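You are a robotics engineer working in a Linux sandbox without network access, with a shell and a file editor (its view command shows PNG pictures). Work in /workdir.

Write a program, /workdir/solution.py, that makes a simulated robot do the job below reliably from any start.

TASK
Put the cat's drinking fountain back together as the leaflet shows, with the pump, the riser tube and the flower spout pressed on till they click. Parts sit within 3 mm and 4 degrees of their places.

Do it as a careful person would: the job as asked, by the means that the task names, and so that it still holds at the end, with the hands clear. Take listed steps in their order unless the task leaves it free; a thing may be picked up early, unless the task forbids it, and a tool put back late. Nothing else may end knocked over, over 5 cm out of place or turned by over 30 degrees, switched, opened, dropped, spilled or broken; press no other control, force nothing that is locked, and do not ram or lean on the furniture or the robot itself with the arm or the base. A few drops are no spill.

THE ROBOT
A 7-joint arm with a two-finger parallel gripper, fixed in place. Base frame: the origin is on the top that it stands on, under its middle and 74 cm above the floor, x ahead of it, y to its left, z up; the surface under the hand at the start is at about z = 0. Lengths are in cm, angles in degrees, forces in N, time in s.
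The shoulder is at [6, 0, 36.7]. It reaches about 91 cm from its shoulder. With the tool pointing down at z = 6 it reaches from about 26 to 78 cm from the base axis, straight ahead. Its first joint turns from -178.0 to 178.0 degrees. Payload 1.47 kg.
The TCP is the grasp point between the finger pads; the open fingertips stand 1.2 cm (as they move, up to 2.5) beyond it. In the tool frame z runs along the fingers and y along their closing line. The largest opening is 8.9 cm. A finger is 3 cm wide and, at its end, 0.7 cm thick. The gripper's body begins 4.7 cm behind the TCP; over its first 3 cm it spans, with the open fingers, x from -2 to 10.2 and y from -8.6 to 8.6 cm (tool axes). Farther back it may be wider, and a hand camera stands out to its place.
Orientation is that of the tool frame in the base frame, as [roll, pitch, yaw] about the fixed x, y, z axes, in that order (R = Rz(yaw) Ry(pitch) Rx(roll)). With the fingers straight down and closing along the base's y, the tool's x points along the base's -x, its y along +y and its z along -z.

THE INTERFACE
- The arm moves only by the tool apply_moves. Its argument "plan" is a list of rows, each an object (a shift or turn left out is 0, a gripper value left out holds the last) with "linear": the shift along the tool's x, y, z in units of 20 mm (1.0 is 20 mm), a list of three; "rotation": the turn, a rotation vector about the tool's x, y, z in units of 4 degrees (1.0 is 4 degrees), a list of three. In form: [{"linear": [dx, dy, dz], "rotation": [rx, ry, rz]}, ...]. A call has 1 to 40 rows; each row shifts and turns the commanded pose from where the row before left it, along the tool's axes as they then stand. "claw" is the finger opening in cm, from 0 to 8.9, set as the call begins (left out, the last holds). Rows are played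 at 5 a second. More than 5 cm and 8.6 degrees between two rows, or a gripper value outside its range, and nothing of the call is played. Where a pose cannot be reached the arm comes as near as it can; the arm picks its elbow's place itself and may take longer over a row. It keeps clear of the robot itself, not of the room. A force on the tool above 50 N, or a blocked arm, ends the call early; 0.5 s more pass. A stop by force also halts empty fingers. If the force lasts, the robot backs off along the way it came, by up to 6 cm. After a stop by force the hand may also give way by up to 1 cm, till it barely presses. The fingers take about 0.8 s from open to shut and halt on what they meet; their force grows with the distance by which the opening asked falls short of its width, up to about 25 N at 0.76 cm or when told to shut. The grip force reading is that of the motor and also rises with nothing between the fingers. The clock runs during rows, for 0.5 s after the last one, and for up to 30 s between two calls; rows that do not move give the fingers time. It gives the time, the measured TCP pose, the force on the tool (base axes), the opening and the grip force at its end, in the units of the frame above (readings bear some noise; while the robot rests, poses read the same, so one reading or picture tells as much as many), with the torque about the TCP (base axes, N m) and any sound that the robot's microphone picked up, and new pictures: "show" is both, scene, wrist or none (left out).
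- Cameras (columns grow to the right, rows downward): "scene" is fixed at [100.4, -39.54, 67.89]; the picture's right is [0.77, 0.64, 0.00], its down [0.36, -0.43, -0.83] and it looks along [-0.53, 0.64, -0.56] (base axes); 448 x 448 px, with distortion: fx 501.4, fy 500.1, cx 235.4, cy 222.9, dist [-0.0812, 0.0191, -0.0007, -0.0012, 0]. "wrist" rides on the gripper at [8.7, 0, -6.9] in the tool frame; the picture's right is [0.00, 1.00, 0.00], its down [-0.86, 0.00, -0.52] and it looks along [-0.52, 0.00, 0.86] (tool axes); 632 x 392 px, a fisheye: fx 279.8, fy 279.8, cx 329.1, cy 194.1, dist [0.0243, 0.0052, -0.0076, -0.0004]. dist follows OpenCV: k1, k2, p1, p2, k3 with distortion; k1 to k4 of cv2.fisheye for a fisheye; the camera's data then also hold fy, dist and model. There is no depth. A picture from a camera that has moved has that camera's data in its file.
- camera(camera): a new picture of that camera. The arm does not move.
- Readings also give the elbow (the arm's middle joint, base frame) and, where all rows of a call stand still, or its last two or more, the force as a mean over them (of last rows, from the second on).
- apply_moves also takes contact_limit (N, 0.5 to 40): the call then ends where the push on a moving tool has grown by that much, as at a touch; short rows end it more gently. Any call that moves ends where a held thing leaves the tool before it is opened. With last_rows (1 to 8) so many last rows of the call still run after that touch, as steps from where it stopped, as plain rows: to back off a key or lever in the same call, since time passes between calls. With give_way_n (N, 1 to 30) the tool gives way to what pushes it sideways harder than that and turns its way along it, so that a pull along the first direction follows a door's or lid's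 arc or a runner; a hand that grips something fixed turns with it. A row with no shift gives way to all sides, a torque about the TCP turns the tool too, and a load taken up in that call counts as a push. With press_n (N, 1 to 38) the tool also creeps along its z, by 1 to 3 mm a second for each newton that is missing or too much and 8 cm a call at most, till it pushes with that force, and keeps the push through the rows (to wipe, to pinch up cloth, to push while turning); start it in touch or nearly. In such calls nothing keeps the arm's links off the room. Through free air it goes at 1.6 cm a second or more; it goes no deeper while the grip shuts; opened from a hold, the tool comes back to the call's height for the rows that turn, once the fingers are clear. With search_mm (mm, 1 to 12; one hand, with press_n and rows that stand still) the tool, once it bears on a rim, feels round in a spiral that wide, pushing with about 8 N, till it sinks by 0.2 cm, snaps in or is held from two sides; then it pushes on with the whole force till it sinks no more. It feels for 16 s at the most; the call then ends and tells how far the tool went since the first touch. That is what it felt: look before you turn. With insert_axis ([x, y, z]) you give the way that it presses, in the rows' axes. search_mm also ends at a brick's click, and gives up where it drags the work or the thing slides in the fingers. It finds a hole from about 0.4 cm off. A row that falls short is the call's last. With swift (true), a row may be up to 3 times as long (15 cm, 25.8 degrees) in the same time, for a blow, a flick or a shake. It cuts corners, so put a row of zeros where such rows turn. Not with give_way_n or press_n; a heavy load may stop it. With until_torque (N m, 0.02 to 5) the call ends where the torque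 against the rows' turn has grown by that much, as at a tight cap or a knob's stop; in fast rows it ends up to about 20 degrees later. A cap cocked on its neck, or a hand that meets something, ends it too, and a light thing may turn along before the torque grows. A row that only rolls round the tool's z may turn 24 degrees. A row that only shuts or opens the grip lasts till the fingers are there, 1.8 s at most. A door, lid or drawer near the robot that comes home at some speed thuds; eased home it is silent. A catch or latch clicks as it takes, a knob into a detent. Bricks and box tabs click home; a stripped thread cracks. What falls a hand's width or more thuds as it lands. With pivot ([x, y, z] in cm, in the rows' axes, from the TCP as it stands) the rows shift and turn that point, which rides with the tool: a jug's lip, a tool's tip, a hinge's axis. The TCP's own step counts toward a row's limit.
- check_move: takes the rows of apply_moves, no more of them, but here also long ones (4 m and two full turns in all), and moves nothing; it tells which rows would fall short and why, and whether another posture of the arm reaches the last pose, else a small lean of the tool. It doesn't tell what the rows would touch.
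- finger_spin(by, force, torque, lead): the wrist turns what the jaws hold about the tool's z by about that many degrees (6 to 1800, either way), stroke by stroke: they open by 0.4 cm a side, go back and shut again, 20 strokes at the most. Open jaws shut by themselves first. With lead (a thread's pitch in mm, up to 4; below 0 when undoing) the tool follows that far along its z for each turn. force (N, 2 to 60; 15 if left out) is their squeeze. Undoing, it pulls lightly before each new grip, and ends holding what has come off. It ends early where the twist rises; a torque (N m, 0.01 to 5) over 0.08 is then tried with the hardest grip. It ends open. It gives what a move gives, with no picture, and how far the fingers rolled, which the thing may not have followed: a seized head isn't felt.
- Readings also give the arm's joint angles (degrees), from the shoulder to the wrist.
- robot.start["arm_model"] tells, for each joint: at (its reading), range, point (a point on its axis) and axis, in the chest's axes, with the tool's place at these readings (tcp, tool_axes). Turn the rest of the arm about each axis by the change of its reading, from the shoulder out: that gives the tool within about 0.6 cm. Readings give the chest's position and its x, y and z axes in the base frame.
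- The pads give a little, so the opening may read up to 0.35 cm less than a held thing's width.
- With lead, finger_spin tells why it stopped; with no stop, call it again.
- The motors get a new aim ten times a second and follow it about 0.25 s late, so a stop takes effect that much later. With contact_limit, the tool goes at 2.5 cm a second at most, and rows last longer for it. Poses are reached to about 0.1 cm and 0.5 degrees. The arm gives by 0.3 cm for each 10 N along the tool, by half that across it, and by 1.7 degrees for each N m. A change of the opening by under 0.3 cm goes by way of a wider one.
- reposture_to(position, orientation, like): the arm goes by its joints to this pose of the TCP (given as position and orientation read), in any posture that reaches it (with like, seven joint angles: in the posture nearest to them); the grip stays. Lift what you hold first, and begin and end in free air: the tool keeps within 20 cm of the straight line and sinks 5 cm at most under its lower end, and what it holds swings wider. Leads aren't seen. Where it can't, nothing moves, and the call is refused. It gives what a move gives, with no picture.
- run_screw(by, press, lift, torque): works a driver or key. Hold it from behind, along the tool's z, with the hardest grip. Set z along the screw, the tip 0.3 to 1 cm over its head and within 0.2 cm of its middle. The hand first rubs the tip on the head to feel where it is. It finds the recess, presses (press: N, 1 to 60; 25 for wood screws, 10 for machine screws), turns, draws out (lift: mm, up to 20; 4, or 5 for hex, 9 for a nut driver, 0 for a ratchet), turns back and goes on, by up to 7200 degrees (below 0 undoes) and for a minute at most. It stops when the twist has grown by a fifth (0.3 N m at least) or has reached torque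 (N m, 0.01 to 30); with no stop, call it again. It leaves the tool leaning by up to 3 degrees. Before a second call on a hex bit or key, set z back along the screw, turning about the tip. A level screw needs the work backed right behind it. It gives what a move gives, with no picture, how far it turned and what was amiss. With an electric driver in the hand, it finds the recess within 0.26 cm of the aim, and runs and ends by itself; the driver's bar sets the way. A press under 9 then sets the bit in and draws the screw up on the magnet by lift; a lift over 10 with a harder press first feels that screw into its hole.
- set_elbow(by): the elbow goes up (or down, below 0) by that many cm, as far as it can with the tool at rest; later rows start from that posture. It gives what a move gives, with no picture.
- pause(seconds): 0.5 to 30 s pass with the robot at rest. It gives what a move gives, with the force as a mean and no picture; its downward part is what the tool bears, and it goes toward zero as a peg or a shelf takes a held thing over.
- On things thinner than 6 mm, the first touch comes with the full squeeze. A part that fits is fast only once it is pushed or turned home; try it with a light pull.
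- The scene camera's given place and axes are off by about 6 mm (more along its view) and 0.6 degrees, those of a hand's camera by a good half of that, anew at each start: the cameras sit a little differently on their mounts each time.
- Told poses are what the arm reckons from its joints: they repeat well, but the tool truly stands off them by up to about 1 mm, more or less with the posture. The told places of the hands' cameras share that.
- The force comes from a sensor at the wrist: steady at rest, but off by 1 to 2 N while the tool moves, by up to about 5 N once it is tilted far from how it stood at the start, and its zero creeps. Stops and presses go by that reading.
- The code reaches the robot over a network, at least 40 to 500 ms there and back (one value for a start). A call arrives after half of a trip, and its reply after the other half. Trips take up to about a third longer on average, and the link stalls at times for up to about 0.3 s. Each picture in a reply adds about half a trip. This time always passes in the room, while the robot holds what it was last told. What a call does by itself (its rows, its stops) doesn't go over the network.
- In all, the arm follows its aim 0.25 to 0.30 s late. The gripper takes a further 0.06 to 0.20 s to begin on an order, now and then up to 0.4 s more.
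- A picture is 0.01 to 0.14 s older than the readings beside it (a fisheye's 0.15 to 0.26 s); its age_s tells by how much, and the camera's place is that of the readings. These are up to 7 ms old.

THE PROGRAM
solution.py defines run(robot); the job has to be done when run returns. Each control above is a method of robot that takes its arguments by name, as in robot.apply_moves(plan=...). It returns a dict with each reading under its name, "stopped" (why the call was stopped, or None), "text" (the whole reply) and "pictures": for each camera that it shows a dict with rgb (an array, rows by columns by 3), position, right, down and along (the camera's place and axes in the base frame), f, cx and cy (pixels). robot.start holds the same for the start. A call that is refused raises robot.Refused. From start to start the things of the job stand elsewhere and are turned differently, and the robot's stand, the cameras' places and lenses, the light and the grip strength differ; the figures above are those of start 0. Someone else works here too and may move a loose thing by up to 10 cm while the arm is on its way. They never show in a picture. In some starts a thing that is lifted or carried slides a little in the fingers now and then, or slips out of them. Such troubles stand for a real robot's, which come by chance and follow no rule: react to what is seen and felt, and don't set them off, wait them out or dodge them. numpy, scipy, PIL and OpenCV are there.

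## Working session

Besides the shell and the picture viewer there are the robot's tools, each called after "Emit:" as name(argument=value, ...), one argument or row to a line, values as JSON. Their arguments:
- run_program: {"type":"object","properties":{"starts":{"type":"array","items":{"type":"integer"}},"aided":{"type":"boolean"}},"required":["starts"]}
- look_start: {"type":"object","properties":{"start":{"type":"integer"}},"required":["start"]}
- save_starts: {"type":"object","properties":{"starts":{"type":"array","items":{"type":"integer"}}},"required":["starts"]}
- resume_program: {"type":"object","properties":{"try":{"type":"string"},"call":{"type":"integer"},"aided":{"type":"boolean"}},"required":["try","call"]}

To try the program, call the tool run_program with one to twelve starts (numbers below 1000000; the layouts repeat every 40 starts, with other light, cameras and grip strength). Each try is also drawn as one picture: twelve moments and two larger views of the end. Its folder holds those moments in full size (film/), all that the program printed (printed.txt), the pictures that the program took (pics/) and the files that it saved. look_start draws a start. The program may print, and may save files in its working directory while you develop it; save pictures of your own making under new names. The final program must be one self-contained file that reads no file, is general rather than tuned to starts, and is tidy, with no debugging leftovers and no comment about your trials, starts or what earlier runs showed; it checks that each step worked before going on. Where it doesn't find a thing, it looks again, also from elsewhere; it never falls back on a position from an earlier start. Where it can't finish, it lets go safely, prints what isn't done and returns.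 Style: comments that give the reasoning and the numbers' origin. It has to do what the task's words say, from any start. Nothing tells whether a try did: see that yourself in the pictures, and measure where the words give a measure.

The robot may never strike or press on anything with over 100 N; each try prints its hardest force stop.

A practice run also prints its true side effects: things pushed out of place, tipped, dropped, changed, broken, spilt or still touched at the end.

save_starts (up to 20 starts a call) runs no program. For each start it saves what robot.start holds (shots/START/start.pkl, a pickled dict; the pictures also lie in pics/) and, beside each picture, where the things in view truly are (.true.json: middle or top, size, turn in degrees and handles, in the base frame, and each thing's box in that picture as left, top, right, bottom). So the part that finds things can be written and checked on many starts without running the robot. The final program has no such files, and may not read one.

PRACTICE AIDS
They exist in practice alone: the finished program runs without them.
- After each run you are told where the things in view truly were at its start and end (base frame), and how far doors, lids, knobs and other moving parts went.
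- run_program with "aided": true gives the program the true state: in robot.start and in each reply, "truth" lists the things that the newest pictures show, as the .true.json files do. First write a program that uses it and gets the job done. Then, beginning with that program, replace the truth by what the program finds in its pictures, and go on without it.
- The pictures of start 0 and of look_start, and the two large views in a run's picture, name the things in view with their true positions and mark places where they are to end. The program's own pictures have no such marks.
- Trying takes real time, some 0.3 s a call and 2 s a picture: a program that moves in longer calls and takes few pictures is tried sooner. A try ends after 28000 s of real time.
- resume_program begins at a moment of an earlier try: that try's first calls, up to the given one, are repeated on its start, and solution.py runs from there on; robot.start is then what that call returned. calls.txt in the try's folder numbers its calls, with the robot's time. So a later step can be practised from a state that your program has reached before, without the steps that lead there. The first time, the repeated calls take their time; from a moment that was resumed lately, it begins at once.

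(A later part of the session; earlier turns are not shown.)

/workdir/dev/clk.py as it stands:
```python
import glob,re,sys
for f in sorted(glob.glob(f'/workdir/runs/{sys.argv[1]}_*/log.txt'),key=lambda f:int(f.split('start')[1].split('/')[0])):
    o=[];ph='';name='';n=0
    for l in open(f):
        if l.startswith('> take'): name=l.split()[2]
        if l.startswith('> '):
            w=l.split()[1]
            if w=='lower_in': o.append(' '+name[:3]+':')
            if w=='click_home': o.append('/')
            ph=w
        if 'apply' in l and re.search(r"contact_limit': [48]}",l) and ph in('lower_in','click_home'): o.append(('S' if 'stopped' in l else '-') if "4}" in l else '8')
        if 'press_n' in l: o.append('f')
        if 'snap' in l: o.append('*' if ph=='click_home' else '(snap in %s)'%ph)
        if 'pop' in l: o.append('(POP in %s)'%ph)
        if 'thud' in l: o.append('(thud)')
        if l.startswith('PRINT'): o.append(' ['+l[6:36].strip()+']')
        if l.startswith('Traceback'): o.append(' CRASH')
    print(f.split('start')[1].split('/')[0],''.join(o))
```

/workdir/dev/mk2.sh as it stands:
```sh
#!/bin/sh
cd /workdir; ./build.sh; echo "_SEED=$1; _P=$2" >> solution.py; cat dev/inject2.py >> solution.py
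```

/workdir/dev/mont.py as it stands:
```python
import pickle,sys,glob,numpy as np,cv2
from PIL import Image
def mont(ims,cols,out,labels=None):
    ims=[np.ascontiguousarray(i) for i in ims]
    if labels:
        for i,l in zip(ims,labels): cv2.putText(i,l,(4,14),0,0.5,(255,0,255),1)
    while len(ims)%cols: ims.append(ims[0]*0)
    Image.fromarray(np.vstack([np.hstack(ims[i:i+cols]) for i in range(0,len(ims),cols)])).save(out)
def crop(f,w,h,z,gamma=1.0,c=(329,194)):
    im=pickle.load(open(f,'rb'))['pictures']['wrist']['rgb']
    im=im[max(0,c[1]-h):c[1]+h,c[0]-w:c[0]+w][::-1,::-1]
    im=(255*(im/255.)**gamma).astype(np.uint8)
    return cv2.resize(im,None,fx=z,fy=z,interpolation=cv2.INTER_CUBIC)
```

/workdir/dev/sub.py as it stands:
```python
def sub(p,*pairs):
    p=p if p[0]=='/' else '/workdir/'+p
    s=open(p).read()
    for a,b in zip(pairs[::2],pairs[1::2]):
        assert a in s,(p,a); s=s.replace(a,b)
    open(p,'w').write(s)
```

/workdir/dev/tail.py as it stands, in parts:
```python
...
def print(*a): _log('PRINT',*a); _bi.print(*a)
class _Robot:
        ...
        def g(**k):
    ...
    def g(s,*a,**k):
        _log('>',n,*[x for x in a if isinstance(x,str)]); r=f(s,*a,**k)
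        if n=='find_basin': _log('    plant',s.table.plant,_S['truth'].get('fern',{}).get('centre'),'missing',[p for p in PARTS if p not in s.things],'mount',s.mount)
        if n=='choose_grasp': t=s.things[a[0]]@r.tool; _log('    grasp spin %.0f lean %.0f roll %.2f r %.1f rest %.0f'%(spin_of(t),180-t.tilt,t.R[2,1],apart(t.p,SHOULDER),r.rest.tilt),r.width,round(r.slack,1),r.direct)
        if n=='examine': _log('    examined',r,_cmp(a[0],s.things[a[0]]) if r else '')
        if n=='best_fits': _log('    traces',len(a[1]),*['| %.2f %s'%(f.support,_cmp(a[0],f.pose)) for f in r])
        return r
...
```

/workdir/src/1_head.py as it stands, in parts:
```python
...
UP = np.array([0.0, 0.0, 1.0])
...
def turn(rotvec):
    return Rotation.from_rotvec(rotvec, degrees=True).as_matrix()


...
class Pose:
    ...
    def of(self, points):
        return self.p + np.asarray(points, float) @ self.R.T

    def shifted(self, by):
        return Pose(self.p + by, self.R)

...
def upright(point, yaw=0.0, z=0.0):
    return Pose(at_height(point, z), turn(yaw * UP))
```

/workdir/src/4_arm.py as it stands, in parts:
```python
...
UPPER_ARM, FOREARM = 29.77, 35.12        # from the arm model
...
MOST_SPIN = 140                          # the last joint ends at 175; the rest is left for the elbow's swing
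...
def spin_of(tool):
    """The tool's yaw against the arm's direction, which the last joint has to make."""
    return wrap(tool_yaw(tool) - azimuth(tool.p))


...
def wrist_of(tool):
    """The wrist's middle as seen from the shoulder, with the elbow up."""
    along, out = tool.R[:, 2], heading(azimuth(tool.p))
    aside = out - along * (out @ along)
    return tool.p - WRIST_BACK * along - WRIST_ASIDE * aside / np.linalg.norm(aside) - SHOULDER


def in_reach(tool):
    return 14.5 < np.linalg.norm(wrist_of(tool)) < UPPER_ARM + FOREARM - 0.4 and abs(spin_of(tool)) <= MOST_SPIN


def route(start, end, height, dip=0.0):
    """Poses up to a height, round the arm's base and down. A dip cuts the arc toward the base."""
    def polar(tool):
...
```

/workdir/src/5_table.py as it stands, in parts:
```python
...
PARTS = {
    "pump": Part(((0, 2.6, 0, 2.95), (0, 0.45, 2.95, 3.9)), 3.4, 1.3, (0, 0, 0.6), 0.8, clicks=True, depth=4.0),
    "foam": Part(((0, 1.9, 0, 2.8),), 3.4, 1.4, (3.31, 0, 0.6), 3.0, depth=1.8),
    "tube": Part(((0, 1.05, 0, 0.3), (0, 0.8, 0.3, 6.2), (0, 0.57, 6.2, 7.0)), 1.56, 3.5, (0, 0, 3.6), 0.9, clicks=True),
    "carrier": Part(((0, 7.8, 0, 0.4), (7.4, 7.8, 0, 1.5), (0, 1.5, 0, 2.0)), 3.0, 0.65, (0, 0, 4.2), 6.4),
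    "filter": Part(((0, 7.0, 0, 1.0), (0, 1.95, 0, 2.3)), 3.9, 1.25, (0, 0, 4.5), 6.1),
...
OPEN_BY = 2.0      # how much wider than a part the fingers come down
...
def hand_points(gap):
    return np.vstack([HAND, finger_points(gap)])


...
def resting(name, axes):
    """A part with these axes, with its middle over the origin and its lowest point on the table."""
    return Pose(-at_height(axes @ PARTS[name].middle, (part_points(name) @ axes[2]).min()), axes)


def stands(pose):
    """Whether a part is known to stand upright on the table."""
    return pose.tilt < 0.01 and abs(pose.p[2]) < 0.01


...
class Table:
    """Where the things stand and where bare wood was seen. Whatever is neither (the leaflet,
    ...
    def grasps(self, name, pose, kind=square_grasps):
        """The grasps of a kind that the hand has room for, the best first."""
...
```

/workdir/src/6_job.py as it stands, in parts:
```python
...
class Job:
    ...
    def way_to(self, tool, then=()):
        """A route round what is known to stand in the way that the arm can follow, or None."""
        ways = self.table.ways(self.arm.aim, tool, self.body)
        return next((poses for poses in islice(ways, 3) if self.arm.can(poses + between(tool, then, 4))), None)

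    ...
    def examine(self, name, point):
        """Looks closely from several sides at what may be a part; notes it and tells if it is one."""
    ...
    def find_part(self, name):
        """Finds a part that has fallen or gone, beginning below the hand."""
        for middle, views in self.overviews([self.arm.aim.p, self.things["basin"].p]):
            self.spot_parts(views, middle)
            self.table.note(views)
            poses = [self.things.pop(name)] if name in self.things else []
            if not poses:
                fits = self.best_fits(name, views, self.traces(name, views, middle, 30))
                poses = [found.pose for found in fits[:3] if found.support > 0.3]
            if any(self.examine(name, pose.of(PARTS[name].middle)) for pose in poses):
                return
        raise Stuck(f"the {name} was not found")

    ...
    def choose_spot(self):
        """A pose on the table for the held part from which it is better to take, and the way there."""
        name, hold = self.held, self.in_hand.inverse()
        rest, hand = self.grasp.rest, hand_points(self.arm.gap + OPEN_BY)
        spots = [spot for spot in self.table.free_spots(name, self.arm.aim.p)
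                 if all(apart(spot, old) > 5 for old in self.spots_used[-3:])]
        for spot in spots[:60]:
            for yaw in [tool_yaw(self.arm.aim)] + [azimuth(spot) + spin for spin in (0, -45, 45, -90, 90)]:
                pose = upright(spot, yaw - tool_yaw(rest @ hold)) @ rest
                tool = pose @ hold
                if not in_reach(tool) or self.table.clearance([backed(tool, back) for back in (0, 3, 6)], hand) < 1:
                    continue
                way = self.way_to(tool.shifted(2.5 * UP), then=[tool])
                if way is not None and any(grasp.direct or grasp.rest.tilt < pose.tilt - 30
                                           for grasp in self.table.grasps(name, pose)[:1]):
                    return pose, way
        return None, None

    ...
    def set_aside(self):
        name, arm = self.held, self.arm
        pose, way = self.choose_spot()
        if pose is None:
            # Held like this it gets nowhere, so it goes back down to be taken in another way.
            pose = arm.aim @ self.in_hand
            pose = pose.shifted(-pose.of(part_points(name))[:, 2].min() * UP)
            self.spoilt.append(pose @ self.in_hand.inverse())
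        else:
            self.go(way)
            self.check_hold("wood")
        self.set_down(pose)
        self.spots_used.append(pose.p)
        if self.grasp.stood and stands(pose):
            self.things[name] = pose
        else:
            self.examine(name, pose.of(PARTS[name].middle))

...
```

```bash
cd /workdir; python3 dev/clk.py 038; cat > ev2 <<'EOF'
#!/bin/bash
# ev2 RUN START : compact chain of recovery events
python3 - "$@" <<'PY'
import sys,re
o=[]
for l in open(f'/workdir/runs/{sys.argv[1]}_start{sys.argv[2]}/log.txt'):
    w=l.split()
    if l.startswith('DROP'): o.append('\nDROP '+w[1])
    elif l.startswith('PRINT') and 'injected' not in l: o.append('[%s]'%l[6:50].strip())
    elif 'examined' in l: o.append('ex('+(w[-1] if w[1]=='True' else 'no')+')')
    elif 'grasp spin' in l: o.append('g(s%s l%s r%s ->%s%s)'%(w[2],w[4],w[8][:2],'IN' if w[-1]=='True' else w[10],' rough' if w[-2]!='0.4' else ''))
    elif l.startswith('> unwind'): o.append('U')
    elif l.startswith('> find_part'): o.append('F')
print(' '.join(o)[:int(sys.argv[3]) if len(sys.argv)>3 else 1800])
PY
EOF
chmod +x ev2; for s in 35 36 39; do ./ev2 038 $s 1400; done
```

```text
29  pum:-/S*(thud) [injected tip of the foam] foa:Sf(thud) [injected tip of the tube] tub:-/S* car:-S fil:-S lid:S flo:SSSS-/S*
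32  [injected tip of the pump] pum:-/S* [injected tip of the foam] foa:Sf tub:-/S* car:-S fil:-S lid:S(thud) [injected tip of the flower] flo:-/S*
34  pum:-/S* foa:S(thud) [injected tip of the tube] tub:-/S* car:-S(thud) [the part slipped out of the fi] fil:-S lid:S [injected tip of the flower] flo:SSSS-/S*
35 (thud) [injected tip of the pump] pum:-/S* [injected tip of the foam] foa:S [injected tip of the tube] tub:-/S* car:-S fil:-S lid:S [injected tip of the flower] [Stopped: the same step failed]
36  pum:-/S* [injected tip of the foam] foa:Sf tub:-/S* car:-S fil:-S lid:S [injected tip of the flower] [the hand met something on its] [Stopped: the same step failed]
39  [injected tip of the pump] pum:S-/S* [the part slipped out of the fi] foa:S tub:-/S* car:-S fil:-S lid:S [injected tip of the flower] [Stopped: the same step failed]
U g(s-7 l0 r26 ->IN) 
DROP pump F ex(90.0/90) g(s-99 l30 r30 ->0) ex(0.0/0) g(s-134 l0 r34 ->IN) g(s5 l0 r53 ->IN) 
DROP foam F ex(0.0/180) g(s8 l0 r52 ->IN) g(s48 l0 r44 ->IN) 
DROP tube F ex(93.0/93) g(s113 l53 r51 ->0) ex(0.0/0) g(s2 l0 r52 ->IN) g(s-111 l20 r30 ->0) g(s-7 l0 r34 ->IN) g(s-6 l0 r66 ->IN) g(s0 l0 r69 ->IN) g(s-137 l0 r47 ->IN) 
DROP flower F ex(13.6/180) g(s17 l46 r50 ->0) ex(180.0/180) g(s-126 l30 r45 ->86) ex(180.0/180) g(s-8 l60 r45 ->86) ex(180.0/180) g(s23 l60 r45 ->86) ex(180.0/180) g(s98 l10 r46 ->180) ex(180.0/180) g(s-120 l30 r42 ->86) ex(180.0/180) g(s14 l60 r41 ->86) ex(180.0/180) g(s-17 l60 r41 ->86) ex(180.0/180) g(s45 l60 r42 ->86) ex(180.0/180) [Stopped: the same step failed again and agai]
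U g(s-48 l0 r37 ->0) g(s135 l0 r31 ->IN) g(s123 l0 r42 ->IN) 
DROP foam F ex(90.0/90) g(s54 l20 r45 ->90) ex(89.6/90) g(s44 l30 r31 ->0) ex(0.0/0) g(s-107 l0 r40 ->IN) g(s-7 l0 r30 ->IN) g(s-38 l0 r34 ->IN) g(s-6 l0 r70 ->IN) g(s-0 l0 r67 ->IN) g(s112 l0 r50 ->IN) 
DROP flower F ex(180.0/180) g(s11 l40 r53 ->180) ex(180.0/180) g(s-1 l60 r44 ->86) ex(180.0/180) g(s-34 l60 r44 ->86) ex(180.0/180) g(s118 l0 r45 ->180) ex(180.0/180) g(s-32 l30 r40 ->86) ex(180.0/180) g(s-136 l30 r39 ->86) ex(180.0/180) g(s13 l60 r39 ->86) ex(180.0/180) g(s-4 l30 r40 ->86) ex(180.0/180) g(s40 l60 r39 ->86) [the hand met something on its way to the flo] F ex(180.0/180) [Stopped: the same step failed again and agai]
U g(s52 l0 r48 ->IN) 
DROP pump F ex(0.0/0) g(s73 l0 r52 ->IN) g(s-43 l0 r40 ->IN) [the part slipped out of the fingers] F ex(0.0/0) g(s-43 l0 r40 ->IN) g(s46 l0 r48 ->IN) g(s138 l20 r67 ->0) g(s-0 l0 r52 ->IN) g(s24 l10 r21 ->0) g(s-7 l0 r34 ->IN) g(s-5 l0 r33 ->IN) g(s37 l0 r58 ->IN) 
DROP flower F ex(180.0/180) g(s82 l30 r58 ->86) ex(180.0/180) g(s113 l30 r57 ->86) ex(180.0/180) g(s-7 l60 r57 ->86) ex(179.3/180) g(s24 l60 r57 ->86) ex(179.6/180) g(s-38 l60 r57 ->86) ex(180.0/180) g(s-69 l60 r57 ->86) ex(180.0/180) g(s-127 l30 r57 ->86) ex(180.0/180) g(s126 l0 r57 ->180) ex(180.0/180) g(s51 l30 r52 ->86) ex(180.0/180) [Stopped: the same step failed again and agai]
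```

```bash
cd /workdir; ./lg 038 39 "^DROP flower" 75 | grep -v -E "check would|^> (look|go|can)" | sed 's/ T \[[^]]*\]//' | tail -42 | cut -c1-170
```

```text
DROP flower [44.9 -40.22 17.52]
PRINT injected tip of the flower
> back_off
 #348 apply 1 {'claw': 2.0} t 540.3 [44.9, -40.22, 17.52] F [-0.3, -0.4, -0.1] gap 1.99
 #349 apply 6 t 542.3 [44.87, -40.2, 23.53] F [-0.7, -0.2, -0.4] gap 1.99
> find_part flower
 #350 apply 1 {'claw': 8.9} t 544.0 [44.87, -40.2, 23.51] F [-0.7, -0.7, -0.3] gap 8.88
 #352 apply 21 t 549.2 [44.8, -40.26, 36.97] F [-0.5, -0.3, -0.3] gap 8.88
 #355 apply 15 t 553.5 [44.84, -40.22, 36.96] F [-0.4, -0.5, 0.3] gap 8.88 p91
 #358 apply 16 t 557.9 [44.79, -40.26, 36.99] F [-0.1, 0.1, 0.0] gap 8.88 p92
 #361 apply 15 t 562.1 [44.81, -40.21, 37.03] F [-0.5, 0.0, -0.2] gap 8.88 p93
 #362 set_e 0 {'by': 30} t 563.4 [44.84, -40.2, 37.01] F [-0.2, -0.2, -0.2] gap 8.88 out of reach, approached as far as the arm can: row 1
> spot flower p94
 locate flower sup 0.83 at [41.23 -46.12 0.] from [41.28 -46.2 0.] err [-0.17 -0.12 -0.05] yaw -2.7 tilt 0.0/180
> examine flower
 #364 apply 1 {'claw': 8.9} t 564.9 [44.84, -40.2, 36.98] F [-0.5, -0.4, 0.0] gap 8.88
 #366 apply 17 t 569.3 [39.37, -47.52, 12.64] F [-0.3, -0.4, 0.5] gap 8.88
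 #369 apply 15 t 573.6 [42.66, -47.96, 12.61] F [-0.1, -0.5, 0.0] gap 8.88 p95
 #372 apply 17 t 578.2 [35.98, -39.25, 9.05] F [-0.1, -0.8, 0.8] gap 8.88 p96
 #375 apply 30 t 586.0 [43.08, -44.73, 12.65] F [-0.7, -0.4, -0.1] gap 8.88 p97
 #376 set_e 0 {'by': 30} t 587.6 [43.1, -44.77, 12.68] F [-0.4, -0.4, -0.1] gap 8.88 out of reach, approached as far as the arm can: row 1
> best_fits flower p98
 traces 4 | 0.78 err [-0.08 -0.1 -0.05] yaw -1.0 tilt 180.0/180 | 0.78 err [-0.08 -0.1 -0.05] yaw -1.0 tilt 180.0/180
 examined True err [-0.08 -0.1 -0.05] yaw -1.0 tilt 180.0/180
> take flower
> choose_grasp flower
 grasp spin 82 lean 30 roll 0.00 r 58.2 rest 86 4.5 0.4 False
 #379 apply 1 {'claw': 6.5} t 594.5 [43.13, -44.73, 12.63] F [-0.5, -0.2, 0.0] gap 6.49
 #381 apply 9 t 597.2 [45.87, -43.55, 10.86] F [-0.7, -0.1, 0.0] gap 6.49
 fit flower 1 sup 0.76 at [41.24 -46.13 2.7] moved [-0.08 -0.02 0.] [-0. 0. -0.06] err [-0.16 -0.13 -0.05] yaw -1.0 tilt 180.0/180 p99
 #383 apply 13 {'cl': 4.0101759868382185} t 600.9 [43.53, -44.85, 6.26] F [0.1, 0.0, 0.1] gap 6.49
 fit flower 1 sup 0.76 at [41.17 -46.2 2.7] moved [-0.14 -0.1 0.] [0. 0. -1.52] err [-0.23 -0.2 -0.05] yaw -2.5 tilt 180.0/180 p100
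 #385 apply 10 {'cl': 4.007472551935233} t 603.9 [41.95, -45.76, 3.07] F [-0.4, 0.3, 0.3] gap 6.49
 fit flower 1 sup 0.64 at [41.09 -46.18 2.7] moved [-0.22 -0.08 0.] [-0. 0. -0.27] err [-0.31 -0.18 -0.05] yaw -1.2 tilt 180.0/180 p101
 #387 apply 1 {'claw': 0.0} t 606.1 [41.93, -45.76, 3.06] F [0.1, 0.2, 0.0] gap 4.43
 #388 apply 6 t 608.0 [41.95, -45.81, 6.14] F [-0.4, 0.2, -0.1] gap 4.43
 hold flower [0.35, 0.19, 0.09, 0.1] moved [0.02 0. 0.03] [-0. 0. 0.] err [0.04 -0.06 -0.01] yaw -1.1 tilt 179.9/180 p102
> set_aside
> choose_spot
> set_down
```

```bash
cd /workdir; ./lg 038 39 "^DROP flower" 140 | grep -v -E "check would|^> (look|go|can)" | sed 's/ T \[[^]]*\]//' | grep -A7 "^> choose_spot" | head -12| cut -c1-170; grep -n "hold flower" runs/038_start39/log.txt | head -6 | cut -c1-170; cat dev/m1.py; n=$(grep -n "^DROP flower" runs/038_start39/log.txt | cut -d: -f1); tail -n +$n runs/038_start39/log.txt | grep -v "check would" | grep -A9 -m1 "^> choose_spot" | cut -c1-200
```

```text
> choose_spot
> set_down
 #628 apply 29 {'cl': 3} t 703.9 [41.9, -45.81, 3.07] F [-0.7, 0.1, 0.2] gap 4.43 STOP23
> release
 #629 apply 1 {'claw': 6.43} t 705.2 [41.9, -45.81, 3.06] F [-0.7, 0.1, -0.1] gap 6.4
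 #630 apply 6 t 707.2 [44.41, -44.32, 8.27] F [-0.4, 0.1, 0.0] gap 6.4
> examine flower
 #631 apply 1 {'claw': 8.9} t 708.5 [44.41, -44.33, 8.26] F [-0.3, 0.1, 0.0] gap 8.88
--
> choose_spot
> set_down
451:    hold flower [1.0, 1.0, 0.18, 0.08] moved [-0.   -0.    0.04] [ 0.  0. -0.] err [-0.04 -0.09 -0.08] yaw -0.6 tilt 0.1/0
507:    hold flower [0.35, 0.19, 0.09, 0.1] moved [0.02 0.   0.03] [-0.  0.  0.] err [ 0.04 -0.06 -0.01] yaw -1.1 tilt 179.9/180
579:    hold flower [0.37, 0.27, 0.07, 0.16] moved [ 0.01 -0.    0.01] [0. 0. 0.] err [ 0.03 -0.09 -0.06] yaw -0.1 tilt 179.8/180
653:    hold flower [0.67, 0.63, 0.25, 0.23] moved [ 0.08 -0.   -0.05] [-0.  0. -0.] err [-0.05  0.11  0.06] yaw -0.9 tilt 179.9/180
693:    hold flower [0.67, 0.63, 0.21, 0.2] moved [ 0.03  0.   -0.02] [ 0. -0. -0.] err [ 0.04 -0.04 -0.11] yaw -1.0 tilt 179.3/180
733:    hold flower [0.77, 0.69, 0.32, 0.33] moved [ 0.16  0.   -0.09] [ 0.  0. -0.] err [-0.11  0.1   0.15] yaw -0.9 tilt 179.7/180
import sys; sys.path.insert(0,'/workdir/dev')
from mont import *
run=sys.argv[1]; ids=[int(a) for a in sys.argv[3:]]
ims=[pickle.load(open(f'/workdir/runs/{run}/p{i:03d}.pkl','rb'))['pictures']['wrist']['rgb'][::-1,::-1] for i in ids]
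mont(ims,int(sys.argv[2]),'/tmp/m.png',[str(i) for i in ids])
> choose_spot
> set_down
  #628 apply 29 {'contact_limit': 3} t 703.9 [41.9, -45.81, 3.07] F [-0.7, 0.1, 0.2] T [-0.03, -0.09, 0.04] gap 4.43 J [-5, -50] stopped in row 23: the force on the tool changed by as much as was aske
> release
  #629 apply 1 {'claw': 6.43} t 705.2 [41.9, -45.81, 3.06] F [-0.7, 0.1, -0.1] T [-0.02, -0.09, 0.04] gap 6.4 J [-5, -50]
  #630 apply 6  t 707.2 [44.41, -44.32, 8.27] F [-0.4, 0.1, 0.0] T [-0.02, -0.06, 0.02] gap 6.4 J [-4, -51]
> examine flower
  #631 apply 1 {'claw': 8.9} t 708.5 [44.41, -44.33, 8.26] F [-0.3, 0.1, 0.0] T [-0.01, -0.05, 0.02] gap 8.88 J [-4, -51]
  #633 apply 12  t 712.0 [41.69, -43.82, 12.68] F [-0.6, -0.2, -0.2] T [0.03, -0.1, 0.0] gap 8.88 J [19, -122]
  #634 pic 103 wrist
```

```bash
cd /workdir; sed -n 507,579p runs/038_start39/log.txt | grep "check would" | sed -E 's/.*\(row [0-9]+: ([^;(]*).*/\1/' | sort | uniq -c; cat > /tmp/t13.py <<'EOF'
exec(open('/workdir/dev/lib.py').read())
T=Table(); T.room[:]=50
for name,tilts in (('flower',(180,158,86,80,45)),('pump',(144,90,86)),('tube',(93,)),('foam',(90,))):
  for tilt in tilts:
    for ax in ([0,1,0],[1,0,0])[:1+bool(PARTS[name].depth)]:
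      o=[]
      for yaw in range(0,360,45):
        pose=upright((49,0),yaw)@resting(name,turn(tilt*np.array(ax))); t0=time.time()
        G=T.grasps(name,pose); o.append('%.0f(%d)'%(G[0].rest.tilt,sum(g.detour<G[0].detour+5 for g in G)) if G else '-')
      print(name,tilt,ax,*o,'%.2fs'%(time.time()-t0))
EOF
python3 /tmp/t13.py
```

```text
     35 the arm would meet the robot's body
flower 180 [0, 1, 0] 86(36) 86(36) 86(36) 86(36) 86(36) 86(36) 86(36) 86(36) 0.15s
flower 158 [0, 1, 0] 80(35) 80(39) 80(45) 80(42) 80(39) 80(42) 80(45) 80(39) 0.15s
flower 86 [0, 1, 0] 86(28) 86(47) 86(56) 86(48) 86(28) 86(48) 86(56) 86(47) 0.06s
flower 80 [0, 1, 0] 80(30) 80(49) 0(2) 0(2) 0(2) 0(2) 0(2) 80(49) 0.06s
flower 45 [0, 1, 0] 0(17) 0(29) 0(43) 0(35) 0(26) 0(35) 0(43) 0(29) 0.08s
pump 144 [0, 1, 0] 80(5) 80(7) 80(10) 80(10) 80(5) 80(10) 80(10) 80(7) 0.02s
pump 144 [1, 0, 0] 80(7) 80(4) 80(3) 80(4) 80(7) 80(7) 80(4) 80(7) 0.02s
pump 90 [0, 1, 0] 0(1) 0(1) 0(2) 0(2) 0(1) 0(2) 0(2) 0(1) 0.02s
pump 90 [1, 0, 0] 0(2) 0(1) 0(1) 0(1) 0(2) 0(2) 0(1) 0(2) 0.02s
pump 86 [0, 1, 0] 0(1) 0(1) 0(2) 0(2) 0(1) 0(2) 0(2) 0(1) 0.02s
pump 86 [1, 0, 0] 0(2) 0(1) 0(1) 0(1) 0(2) 0(2) 0(1) 0(2) 0.01s
tube 93 [0, 1, 0] 0(1) 0(1) 0(5) 0(5) 0(4) 0(5) 0(5) 0(1) 0.05s
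foam 90 [0, 1, 0] 0(1) 0(1) 0(2) 0(2) 0(1) 0(2) 0(2) 0(1) 0.01s
foam 90 [1, 0, 0] 0(2) 0(1) 0(1) 0(1) 0(2) 0(2) 0(1) 0(2) 0.02s
```

```bash
cd /workdir; grep -m1 -A3 "^> best_fits flower" runs/038_start35/log.txt | cut -c1-250; python3 - <<'EOF'
import sys; sys.path.insert(0,'dev')
from sub import sub
sub('src/4_arm.py','''def in_reach(tool):
    return 14.5 < np.linalg.norm(wrist_of(tool)) < UPPER_ARM + FOREARM - 0.4 and abs(spin_of(tool)) <= MOST_SPIN
''','''def in_reach(tool):
    """A first guess, which check_move has to confirm. A low wrist needs more room from the robot's stand."""
    wrist = wrist_of(tool)
    return (np.linalg.norm(wrist) < UPPER_ARM + FOREARM - 0.4 and abs(spin_of(tool)) <= MOST_SPIN
            and np.linalg.norm(wrist) > 14.5 and (wrist[2] > -18 or np.hypot(*wrist[:2]) > 22))
''')
sub('src/6_job.py','''                way = self.way_to(tool.shifted(2.5 * UP), then=[tool])
                if way is not None and any(grasp.direct or grasp.rest.tilt < pose.tilt - 30
                                           for grasp in self.table.grasps(name, pose)[:1]):
                    return pose, way
''','''                if righted or any(grasp.direct or grasp.rest.tilt < pose.tilt - 30
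                                  for grasp in self.table.grasps(name, pose)[:1]):
                    way = self.way_to(tool.shifted(2.5 * UP), then=[tool])
                    if way is not None:
                        return pose, way
''','''        rest, hand = self.grasp.rest, hand_points(self.arm.gap + OPEN_BY)
''','''        rest, hand = self.grasp.rest, hand_points(self.arm.gap + OPEN_BY)
        righted = rest.tilt < (self.arm.aim @ self.in_hand).tilt - 30   # that is gain enough, wherever it then lies
''','''        if self.grasp.stood and stands(pose):
            self.things[name] = pose
''','''        if self.grasp.stood and stands(pose) and not self.grasp.direct:
            self.things[name] = pose
''','''        else:
            self.examine(name, pose.of(PARTS[name].middle))''','''        else:   # it may have tipped over, or did not go in because it is not as it seemed
            self.examine(name, pose.of(PARTS[name].middle))''')
EOF
python3 /tmp/t13.py | head -5; dev/mk2.sh 2 "dict(flower=1,carrier=.3,filter=.3,lid=.3)"
```

```text
> best_fits flower
    traces 3 | 0.58 err [-0.09 -0.03  0.06] yaw -2.1 tilt 13.6/180 | 0.58 err [-0.09 -0.03  0.06] yaw -2.1 tilt 13.5/180
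    examined True err [-0.09 -0.03  0.06] yaw -2.1 tilt 13.6/180
> take flower
flower 180 [0, 1, 0] 86(31) 86(31) 86(31) 86(31) 86(31) 86(31) 86(31) 86(31) 0.16s
flower 158 [0, 1, 0] 80(35) 80(37) 80(40) 80(33) 80(28) 80(33) 80(40) 80(37) 0.15s
flower 86 [0, 1, 0] 86(21) 86(45) 86(56) 86(47) 86(20) 86(47) 86(56) 86(45) 0.05s
flower 80 [0, 1, 0] 80(21) 80(46) 0(2) 0(1) 80(21) 0(1) 0(2) 80(46) 0.06s
flower 45 [0, 1, 0] 0(17) 0(29) 0(43) 0(34) 0(9) 0(34) 0(43) 0(29) 0.07s
1627 solution.py
```

Emit:
run_program(
  starts=[35,36,39,3],
  aided=true,
)

```text
start 35: the program ran to its end; ended at 730 s after 489 calls; force stops 0; side effects: none; picture: runs/039_start35/film.png
truly, at the start (base frame, cm): fountain basin middle [39.1, -41.4, 3.6], turned 0.0 degrees; foam block middle [20.3, -51.4, 1.4], turned 112.0 degrees; filter carrier middle [36.1, -5.7, 1.0], turned -107.0 degrees; carbon filter middle [21.1, -65.0, 1.2], turned -83.0 degrees; steel drinking lid middle [40.5, -60.5, 1.4], turned -90.0 degrees; cordless pump middle [18.3, -23.4, 2.0], turned 112.0 degrees; riser tube middle [26.3, -40.0, 3.5], turned -68.0 degrees; flower spout middle [46.2, -24.2, 1.4], turned 102.0 degrees
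truly, at the end (base frame, cm): fountain basin middle [39.1, -41.4, 3.6], turned 0.0 degrees; steel drinking lid middle [39.1, -41.5, 8.1], turned -75.0 degrees; flower spout middle [39.1, -41.4, 11.2], turned 44.0 degrees; leaflet middle [64.9, -44.0, 13.3], turned -86.0 degrees
the part slipped out of the fingers
injected tip of the filter
the flower was moved
injected tip of the flower
the fingers shut to 1.88 cm, which is not the flower's width

start 36: the program ran to its end; ended at 939 s after 605 calls; force stops 0; side effects: none; picture: runs/039_start36/film.png
truly, at the start (base frame, cm): fountain basin middle [43.9, 27.6, 3.6], turned -5.0 degrees; foam block middle [30.7, 35.1, 1.4], turned -3.0 degrees; filter carrier middle [15.7, 32.7, 1.0], turned 20.0 degrees; carbon filter middle [75.4, 13.6, 1.2], turned -25.0 degrees; steel drinking lid middle [64.2, 34.4, 1.4], turned 0.0 degrees; cordless pump middle [30.1, 28.0, 2.0], turned 91.0 degrees; riser tube middle [34.2, 11.1, 3.5], turned -3.0 degrees; flower spout middle [34.5, 42.1, 1.4], turned 46.0 degrees
truly, at the end (base frame, cm): fountain basin middle [44.0, 27.6, 3.6], turned -6.0 degrees; foam block middle [47.3, 27.3, 2.0], turned 174.0 degrees; filter carrier middle [58.7, 15.1, 1.0], turned 25.0 degrees; carbon filter middle [25.3, 27.8, 1.2], turned -5.0 degrees; steel drinking lid middle [42.0, 8.5, 1.4], turned 9.0 degrees; cordless pump middle [44.0, 27.6, 2.9], turned -6.0 degrees; riser tube middle [43.0, 27.7, 7.4], turned 18.0 degrees; flower spout middle [14.9, 35.3, 1.4], turned 48.0 degrees; leaflet middle [39.4, 58.5, 13.3], turned -1.0 degrees
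injected tip of the filter
injected tip of the flower
Stopped: a joint does not click. Not in place: carrier, filter, lid, flower. A joint is open.

start 39: the program ran to its end; ended at 893 s after 549 calls; force stops 0; side effects: none; picture: runs/039_start39/film.png
truly, at the start (base frame, cm): fountain basin middle [40.4, -9.8, 3.6], turned 109.0 degrees; foam block middle [0.1, -40.2, 1.4], turned -142.0 degrees; filter carrier middle [62.5, -38.0, 1.0], turned 149.0 degrees; carbon filter middle [-3.4, -19.1, 1.2], turned 178.0 degrees; steel drinking lid middle [16.5, -31.9, 1.4], turned -166.0 degrees; cordless pump middle [36.1, -37.8, 2.0], turned -178.0 degrees; riser tube middle [30.3, -42.4, 3.5], turned 34.0 degrees; flower spout middle [46.5, -41.8, 1.4], turned -100.0 degrees; leaflet middle [39.5, -60.9, 13.3], turned 180.0 degrees
truly, at the end (base frame, cm): fountain basin middle [40.4, -9.8, 3.6], turned 109.0 degrees; steel drinking lid middle [40.5, -9.8, 8.1], turned -157.0 degrees; riser tube middle [40.4, -9.8, 7.1], turned 34.0 degrees; flower spout middle [48.1, -49.6, 2.2], turned 103.0 degrees
the pump was moved
the part slipped out of the fingers
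the part slipped out of the fingers
injected tip of the lid
injected tip of the flower
Stopped: the flower was not found. Not in place: flower.

start 3: the program ran to its end; ended at 1254 s after 691 calls; force stops 0; side effects: none; picture: runs/039_start3/film.png
truly, at the start (base frame, cm): fountain basin middle [41.7, 12.2, 3.6], turned 53.0 degrees; foam block middle [19.4, -8.5, 1.4], turned 47.0 degrees; filter carrier middle [73.3, 17.8, 1.0], turned -158.0 degrees; carbon filter middle [21.7, -33.2, 1.2], turned -156.0 degrees; steel drinking lid middle [38.1, -18.2, 1.4], turned -135.0 degrees; cordless pump middle [50.5, -4.4, 2.0], turned -144.0 degrees; riser tube middle [52.4, 23.0, 3.5], turned 49.0 degrees; flower spout middle [61.0, 3.6, 1.4], turned -46.0 degrees; leaflet middle [65.9, -22.8, 13.3], turned -129.0 degrees
truly, at the end (base frame, cm): fountain basin middle [41.7, 12.2, 3.6], turned 53.0 degrees; steel drinking lid middle [41.8, 12.2, 8.1], turned -97.0 degrees; flower spout middle [41.7, 12.2, 11.2], turned -37.0 degrees
injected tip of the filter
injected tip of the flower
the hand met something on its way to the flower
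the part slipped out of the fingers
```

```bash
cd /workdir; ls; wc -l src/*.py dev/tail.py; cat build.sh; ls runs | tail -12
```

```text
build.sh
dev
ev
ev2
lg
pics
runs
shots
solution.py
src
start0
tab.py
tab.txt
tab2.py
view
   91 src/1_head.py
  207 src/2_view.py
  197 src/3_edges.py
  185 src/4_arm.py
  319 src/5_table.py
  548 src/6_job.py
   80 dev/tail.py
 1627 total
#!/bin/sh
cd /workdir; cat src/*.py > solution.py; [ "$1" = final ] || cat dev/tail.py >> solution.py; python3 -m py_compile solution.py && wc -l solution.py; rm -rf __pycache__
037_start25
037_start27
038_start29
038_start32
038_start34
038_start35
038_start36
038_start39
039_start3
039_start35
039_start36
039_start39
```

```bash
cd /workdir; cat src/1_head.py src/2_view.py
```

```text
"""Puts the cat's drinking fountain together in the leaflet's order.

The leaflet shows: the pump into the large cell on the basin's floor, the foam into the small
cell beside it, the riser tube onto the pump's outlet, then carrier, carbon filter and lid over
the tube, and last the flower onto the tube's top.

Things are found by their colours and then placed exactly by fitting their edges in the hand
camera's pictures. Lengths are in cm, angles in degrees, forces in N, all in the base frame.
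Sizes of the parts and of the hand were measured in close pictures and by touch.
"""
from collections import Counter
from contextlib import suppress
from copy import copy
from dataclasses import dataclass, field
from functools import cache
from itertools import chain, groupby, islice, product
from typing import NamedTuple

import cv2
import numpy as np
from scipy.ndimage import binary_opening, distance_transform_edt, gaussian_filter1d
from scipy.spatial.transform import Rotation

UP = np.array([0.0, 0.0, 1.0])


# ---------------------------------------------------------------- geometry

def turn(rotvec):
    return Rotation.from_rotvec(rotvec, degrees=True).as_matrix()


def turn_of(matrix):
    return Rotation.from_matrix(matrix).as_rotvec(degrees=True)


def wrap(angle, period=360.0):
    return (angle + period / 2) % period - period / 2


def heading(angle):
    return np.array([np.cos(np.radians(angle)), np.sin(np.radians(angle)), 0.0])


def bearing(vector):
    return np.degrees(np.arctan2(vector[1], vector[0]))


def at_height(point, z):
    return np.array([point[0], point[1], z], float)


def apart(a, b):
    """Distance on the table's plane."""
    return float(np.hypot(a[0] - b[0], a[1] - b[1]))


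def ramp(x, zero, one):
    return np.clip((x - zero) / (one - zero), 0, 1)


@dataclass
class Pose:
    """A frame. A part's frame lies in the middle of its underside, with z up."""
    p: np.ndarray
    R: np.ndarray = field(default_factory=lambda: np.eye(3))

    def __matmul__(self, other):
        return Pose(self.p + self.R @ other.p, self.R @ other.R)

    def inverse(self):
        return Pose(-self.R.T @ self.p, self.R.T)

    def of(self, points):
        return self.p + np.asarray(points, float) @ self.R.T

    def shifted(self, by):
        return Pose(self.p + by, self.R)

    @property
    def yaw(self):
        return bearing(self.R[:, 0])

    @property
    def tilt(self):
        return np.degrees(np.arccos(np.clip(self.R[2, 2], -1, 1)))


def upright(point, yaw=0.0, z=0.0):
    return Pose(at_height(point, z), turn(yaw * UP))


# ---------------------------------------------------------------- pictures

CAMERA_MOUNT = Pose(np.array([8.7, 0.0, -6.9]),
                    np.array([[0, -0.8551, -0.5184], [1, 0, 0], [0, -0.5184, 0.8551]]))
# Against the table's wood, neutral grey has these log(red/green) and log(blue/green).
GREY = np.array([-0.24, 0.39])


def fingertip(gap):
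    """How far the fingertips stand beyond the TCP; they swing forward as they shut."""
    return float(np.interp(gap, [0, 1.5, 2.6, 3.4, 4.5, 5.5, 7, 8.9],
                           [2.45, 2.54, 2.53, 2.47, 2.36, 2.2, 1.88, 1.24]))


def finger_blocks(gap):
    """Corners of the convex pieces of both fingers, in the tool's axes."""
    # Each section: distance behind the tip, half width, inner and outer side from the pad.
    pieces = (((0, 1.5, 0, 0.7), (1.8, 1.5, 0, 0.8)),
              ((1.8, 1.5, 0, 1.3), (3.8, 1.5, 0, 1.4)),
              ((3.8, 1.6, 0, 1.9), (5.3, 1.6, 0.2, 3.3), (7.0, 1.8, 0.2, 4.1)))
    return [np.array([[sx * half, side * (gap / 2 + y), fingertip(gap) - back]
                      for back, half, *sides in piece for y in sides for sx in (-1, 1)])
            for piece in pieces for side in (-1, 1)]


class View:
    """A picture with its camera. Colours are taken relative to the table's wood, which makes
    them independent of the light and the camera's colour cast."""

    def __init__(self, picture, gap=None, mount=np.zeros(6), wood=None):
        self.rgb = picture["rgb"]
        axes = np.column_stack([picture["right"], picture["down"], picture["along"]])
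        self.told = Pose(np.array(picture["position"], float), Rotation.from_matrix(axes).as_matrix())
        self.focal = np.array([picture["f"], picture.get("fy", picture["f"])])
        self.centre = np.array([picture["cx"], picture["cy"]])
        self.dist = np.array(picture.get("dist", np.zeros(5)), float)
        self.fisheye = picture.get("model") == "fisheye"
        self.set_mount(mount)
        self.valid = np.ones(self.rgb.shape[:2], np.uint8)
        if gap is not None:
            self._mask_hand(gap)
        hsv = cv2.cvtColor(self.rgb, cv2.COLOR_RGB2HSV)
        orange = (hsv[..., 0] >= 7) & (hsv[..., 0] <= 25) & (hsv[..., 1] > 75) & (hsv[..., 2] > 60)
        enough = orange.mean() > 0.05 or wood is None
        self.wood = np.median(self.rgb[orange], 0) if enough else wood
        # Balanced so that grey has three equal values and the wood's green is 128.
        balance = 128 / self.wood / np.exp([GREY[0], 0, GREY[1]])
        red, green, blue = cv2.split((self.rgb * balance).astype(np.float32))
        self.channels = {"light": (red + green + blue) / 3, "cool": blue - red,
                         "green": green - (red + blue) / 2, "yellow": (red + green) / 2 - blue}
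        self._classes = None

    def set_mount(self, mount):
        """Corrects the told camera pose by a shift and a turn in the camera's own axes."""
        self.mount = mount
        self.camera = self.told @ Pose(mount[:3], turn(mount[3:]))

    def _mask(self, points):
        cv2.fillConvexPoly(self.valid, cv2.convexHull(np.round(self.project(points)).astype(np.int32)), 0)

    def without(self, points):
        """The view less what a convex thing with these corners hides."""
        view = copy(self)
        view.valid = self.valid.copy()
        view._mask(points)
        return view

    def _mask_hand(self, gap):
        tool = self.told @ CAMERA_MOUNT.inverse()
        for block in finger_blocks(gap):
            self._mask(tool.of(block))
        rows, columns = np.indices(self.valid.shape)
        # The hand's body fills the last rows, and the lens's circle ends at 1.1 rad.
        self.valid[-30:] = 0
        self.valid[np.hypot(columns - self.centre[0], rows - self.centre[1]) > 1.1 * self.focal[0]] = 0
        self.valid = cv2.erode(self.valid, np.ones((7, 7), np.uint8))

    def project(self, points):
        q = (points - self.camera.p) @ self.camera.R
        k = self.dist
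        if self.fisheye:
            side = np.hypot(q[..., 0], q[..., 1]) + 1e-9
            a = np.minimum(np.arctan2(side, q[..., 2]), 1.5)
            a2 = a * a
            m = q[..., :2] * (a * (1 + a2 * (k[0] + a2 * (k[1] + a2 * (k[2] + a2 * k[3])))) / side)[..., None]
        else:
            m = q[..., :2] / np.maximum(q[..., 2:], 1e-3)
            r2 = np.minimum((m * m).sum(-1, keepdims=True), 1.5)
            m = m * (1 + r2 * (k[0] + r2 * k[1]))
        return m * self.focal + self.centre

    @staticmethod
    def sample(image, pixels):
        pixels = np.clip(pixels, -9, 9999).astype(np.float32)
        return cv2.remap(image, pixels[..., 0], pixels[..., 1], cv2.INTER_LINEAR)

    def sees(self, pixels):
        return self.sample(self.valid, pixels) > 0

    @property
    def classes(self):
        """For each colour class, how well each pixel fits it, from 0 to 1."""
        if self._classes is None:
            smooth = cv2.GaussianBlur(self.rgb.astype(np.float32), (0, 0), 0.6)
            logs = np.log((smooth + 4) / (self.wood + 4)).astype(np.float32)
            level = logs[..., 1]
            u, v = logs[..., 0] - level, logs[..., 2] - level
            cool = (u * GREY[0] + v * GREY[1]) / (GREY @ GREY)      # wood 0, grey 1, foam 2.5
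            green = -(u * GREY[1] - v * GREY[0]) / np.hypot(*GREY)  # 0 from wood to grey
            plain = ramp(np.abs(green), 0.2, 0.1)
            grey = plain * ramp(cool, 0.3, 0.6) * ramp(cool, 1.7, 1.35)
            found = {"wood": plain * ramp(cool, 0.55, 0.3) * ramp(level, -1.6, -1.2),
                     "pale": grey * ramp(level, -0.75, -0.35),
                     "dark": grey * ramp(level, -0.05, -0.35),
                     "teal": ramp(cool, 1.0, 1.3) * ramp(green, 0.04, 0.1) * ramp(cool, 2.3, 2.0),
                     "blue": ramp(cool, 1.4, 1.9),
                     "green": ramp(green, 0.15, 0.35) * ramp(cool, -0.2, 0.2) * ramp(cool, 1.7, 1.3),
                     "yellow": ramp(cool, -0.1, -0.4) * ramp(green, 0.1, 0.2)}
            # In the basin all is grey, and a part only stands out against what lies round it.
            above = level - (cv2.medianBlur(np.uint8(np.clip(60 * level + 150, 0, 255)), 51) - 150.0) / 60
            found.update(darker=grey * ramp(above, -0.1, -0.3), paler=grey * ramp(above, 0.02, 0.12))
            self._classes = {name: image.astype(np.float32) for name, image in found.items()}
        return self._classes


# ---------------------------------------------------------------- finding things by colour

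# What each thing shows when seen from above: rings of (class, height, inner and outer radius,
# share of the ring that must be of that class). The wood around a thing tells it from its
# picture on the leaflet.
LOOKS = {
    "basin": (("teal", 7.2, 7.9, 8.6, 0.5), ("pale", 7.2, 0, 7.2, 0.6), ("wood", 0, 9.5, 12, 0.5)),
    "basin with tube": (("teal", 7.2, 7.9, 8.6, 0.5), ("pale", 9, 0, 0.6, 0.7), ("wood", 0, 9.5, 12, 0.5)),
    "basin with lid": (("pale", 7.5, 2, 8.3, 0.9), ("wood", 7.5, 9, 10, 0.7)),
    "plant": (("pale", 0, 0, 5, 1), ("pale", 5, 0, 6, 1), ("green", 18, 0, 12, 0.8), ("green", 26, 0, 8, 0.8),
              ("wood", 0, 6.5, 9, 0.6)),
    "pump": (("dark", 1.2, 0, 1.4, 1), ("dark", 2.4, 0, 1.5, 1), ("wood", 0, 3, 4, 0.7)),
    "foam": (("blue", 1.2, 0, 0.9, 1), ("blue", 2.4, 0, 0.8, 1), ("wood", 0, 2.4, 3.4, 0.6)),
    "tube": (("pale", 1.2, 0, 0.6, 1), ("pale", 4, 0, 0.6, 1), ("pale", 5.5, 0, 0.6, 1),
             ("wood", 0, 1.5, 2.5, 0.7), ("wood", 5.5, 1.2, 2, 0.5)),
    "carrier": (("pale", 1.2, 2, 6, 0.95), ("pale", 1.2, 6.8, 7.6, 1), ("wood", 0, 8, 8.8, 0.9)),
    "filter": (("dark", 1.2, 2.5, 6.6, 0.85), ("green", 2.4, 1.2, 2.1, 0.6), ("wood", 0, 7.4, 8.6, 0.6)),
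    "lid": (("pale", 1.2, 2, 6, 0.9), ("pale", 1.2, 7.7, 8.4, 1), ("wood", 0, 8.9, 9.7, 0.8)),
    "flower": (("yellow", 2.4, 0, 0.7, 1), ("pale", 2, 1.3, 1.9, 0.9), ("wood", 0, 2.7, 3.7, 0.6)),
}
# What a part that has fallen shows round its middle, however it lies: (class, radius, share).
FALLEN_LOOKS = {"pump": (("dark", 1.4, 1),), "foam": (("blue", 0.9, 1),),
                "tube": (("pale", 0.6, 1), ("pale", 3.4, 0.3)), "carrier": (("pale", 7, 0.9),),
                "filter": (("dark", 6.3, 0.8), ("green", 2, 0.4)), "lid": (("pale", 7.5, 0.9),),
                "flower": (("yellow", 0.7, 0.8), ("pale", 2.2, 0.5))}
AGAINST_GREY = {"dark": "darker", "pale": "paler"}


class Chart:
    """A square of the table on which the colours of several views are brought together."""

    def __init__(self, views, middle, reach, cell):
        self.views, self.cell = views, cell
        steps = np.arange(-reach, reach + cell / 2, cell)
        self.xy = np.stack(np.meshgrid(middle[0] + steps, middle[1] + steps, indexing="ij"), -1)
        self._pixels, self._layers = {}, {}

    def layer(self, name, z):
        """How far the views agree on a class at this height. Wood counts if any view sees it,
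        as the others may have had something in their way."""
        if z not in self._pixels:
            points = np.dstack([self.xy, np.full(self.xy.shape[:2], z)])
            self._pixels[z] = []
            for view in self.views:
                pixels = view.project(points)
                sharpness = (view.focal[0] / np.linalg.norm(points - view.camera.p, axis=-1)) ** 2
                self._pixels[z].append((pixels, view.sees(pixels) * sharpness))
        if (name, z) not in self._layers:
            weights = np.array([weight for _, weight in self._pixels[z]])
            values = np.array([view.sample(view.classes[name], pixels)
                               for view, (pixels, _) in zip(self.views, self._pixels[z])])
            seen = weights.sum(0)
            merged = (values * (weights > 0)).max(0) if name == "wood" else (values * weights).sum(0) / (seen + 1e-9)
            self._layers[name, z] = merged.astype(np.float32), (seen > 0).astype(np.float32)
        return self._layers[name, z]

    def score(self, look):
        total = 1.0
        for name, z, inner, outer, share in look:
            steps = np.arange(-int(outer / self.cell), int(outer / self.cell) + 1) * self.cell
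            radius = np.hypot(*np.meshgrid(steps, steps))
            ring = ((radius >= inner) & (radius <= outer)).astype(np.float32)
            value, seen = (cv2.filter2D(a, -1, ring / ring.sum(), borderType=cv2.BORDER_CONSTANT)
                           for a in self.layer(name, z))
            # A ring may be half out of view; a small slope above the share keeps the peak sharp.
            mean = np.maximum(value, 0) / np.maximum(seen, 0.5)
            total = total * (0.85 * np.minimum(mean / share, 1) + 0.15 * mean)
        return total

    def candidates(self, look, allowed=True, count=1, least=0.12, lifts=(0,)):
        """The best of the allowed places, each with the lift by which the look fits best."""
        scores = np.array([self.score([(name, z + lift, *ring) for name, z, *ring in look]) for lift in lifts])
        score, found = scores.max(0) * allowed, []
        while len(found) < count and score.max() > least:
            best = np.unravel_index(score.argmax(), score.shape)
            away = np.linalg.norm(self.xy - self.xy[best], axis=-1)
            layer = scores[(slice(None), *best)].argmax()
            top = (away < 1.5) & (scores[layer] > 0.93 * score[best])
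            found.append(at_height(self.xy[top].mean(0), lifts[layer]))
            score[away < 4] = 0
        return found
```

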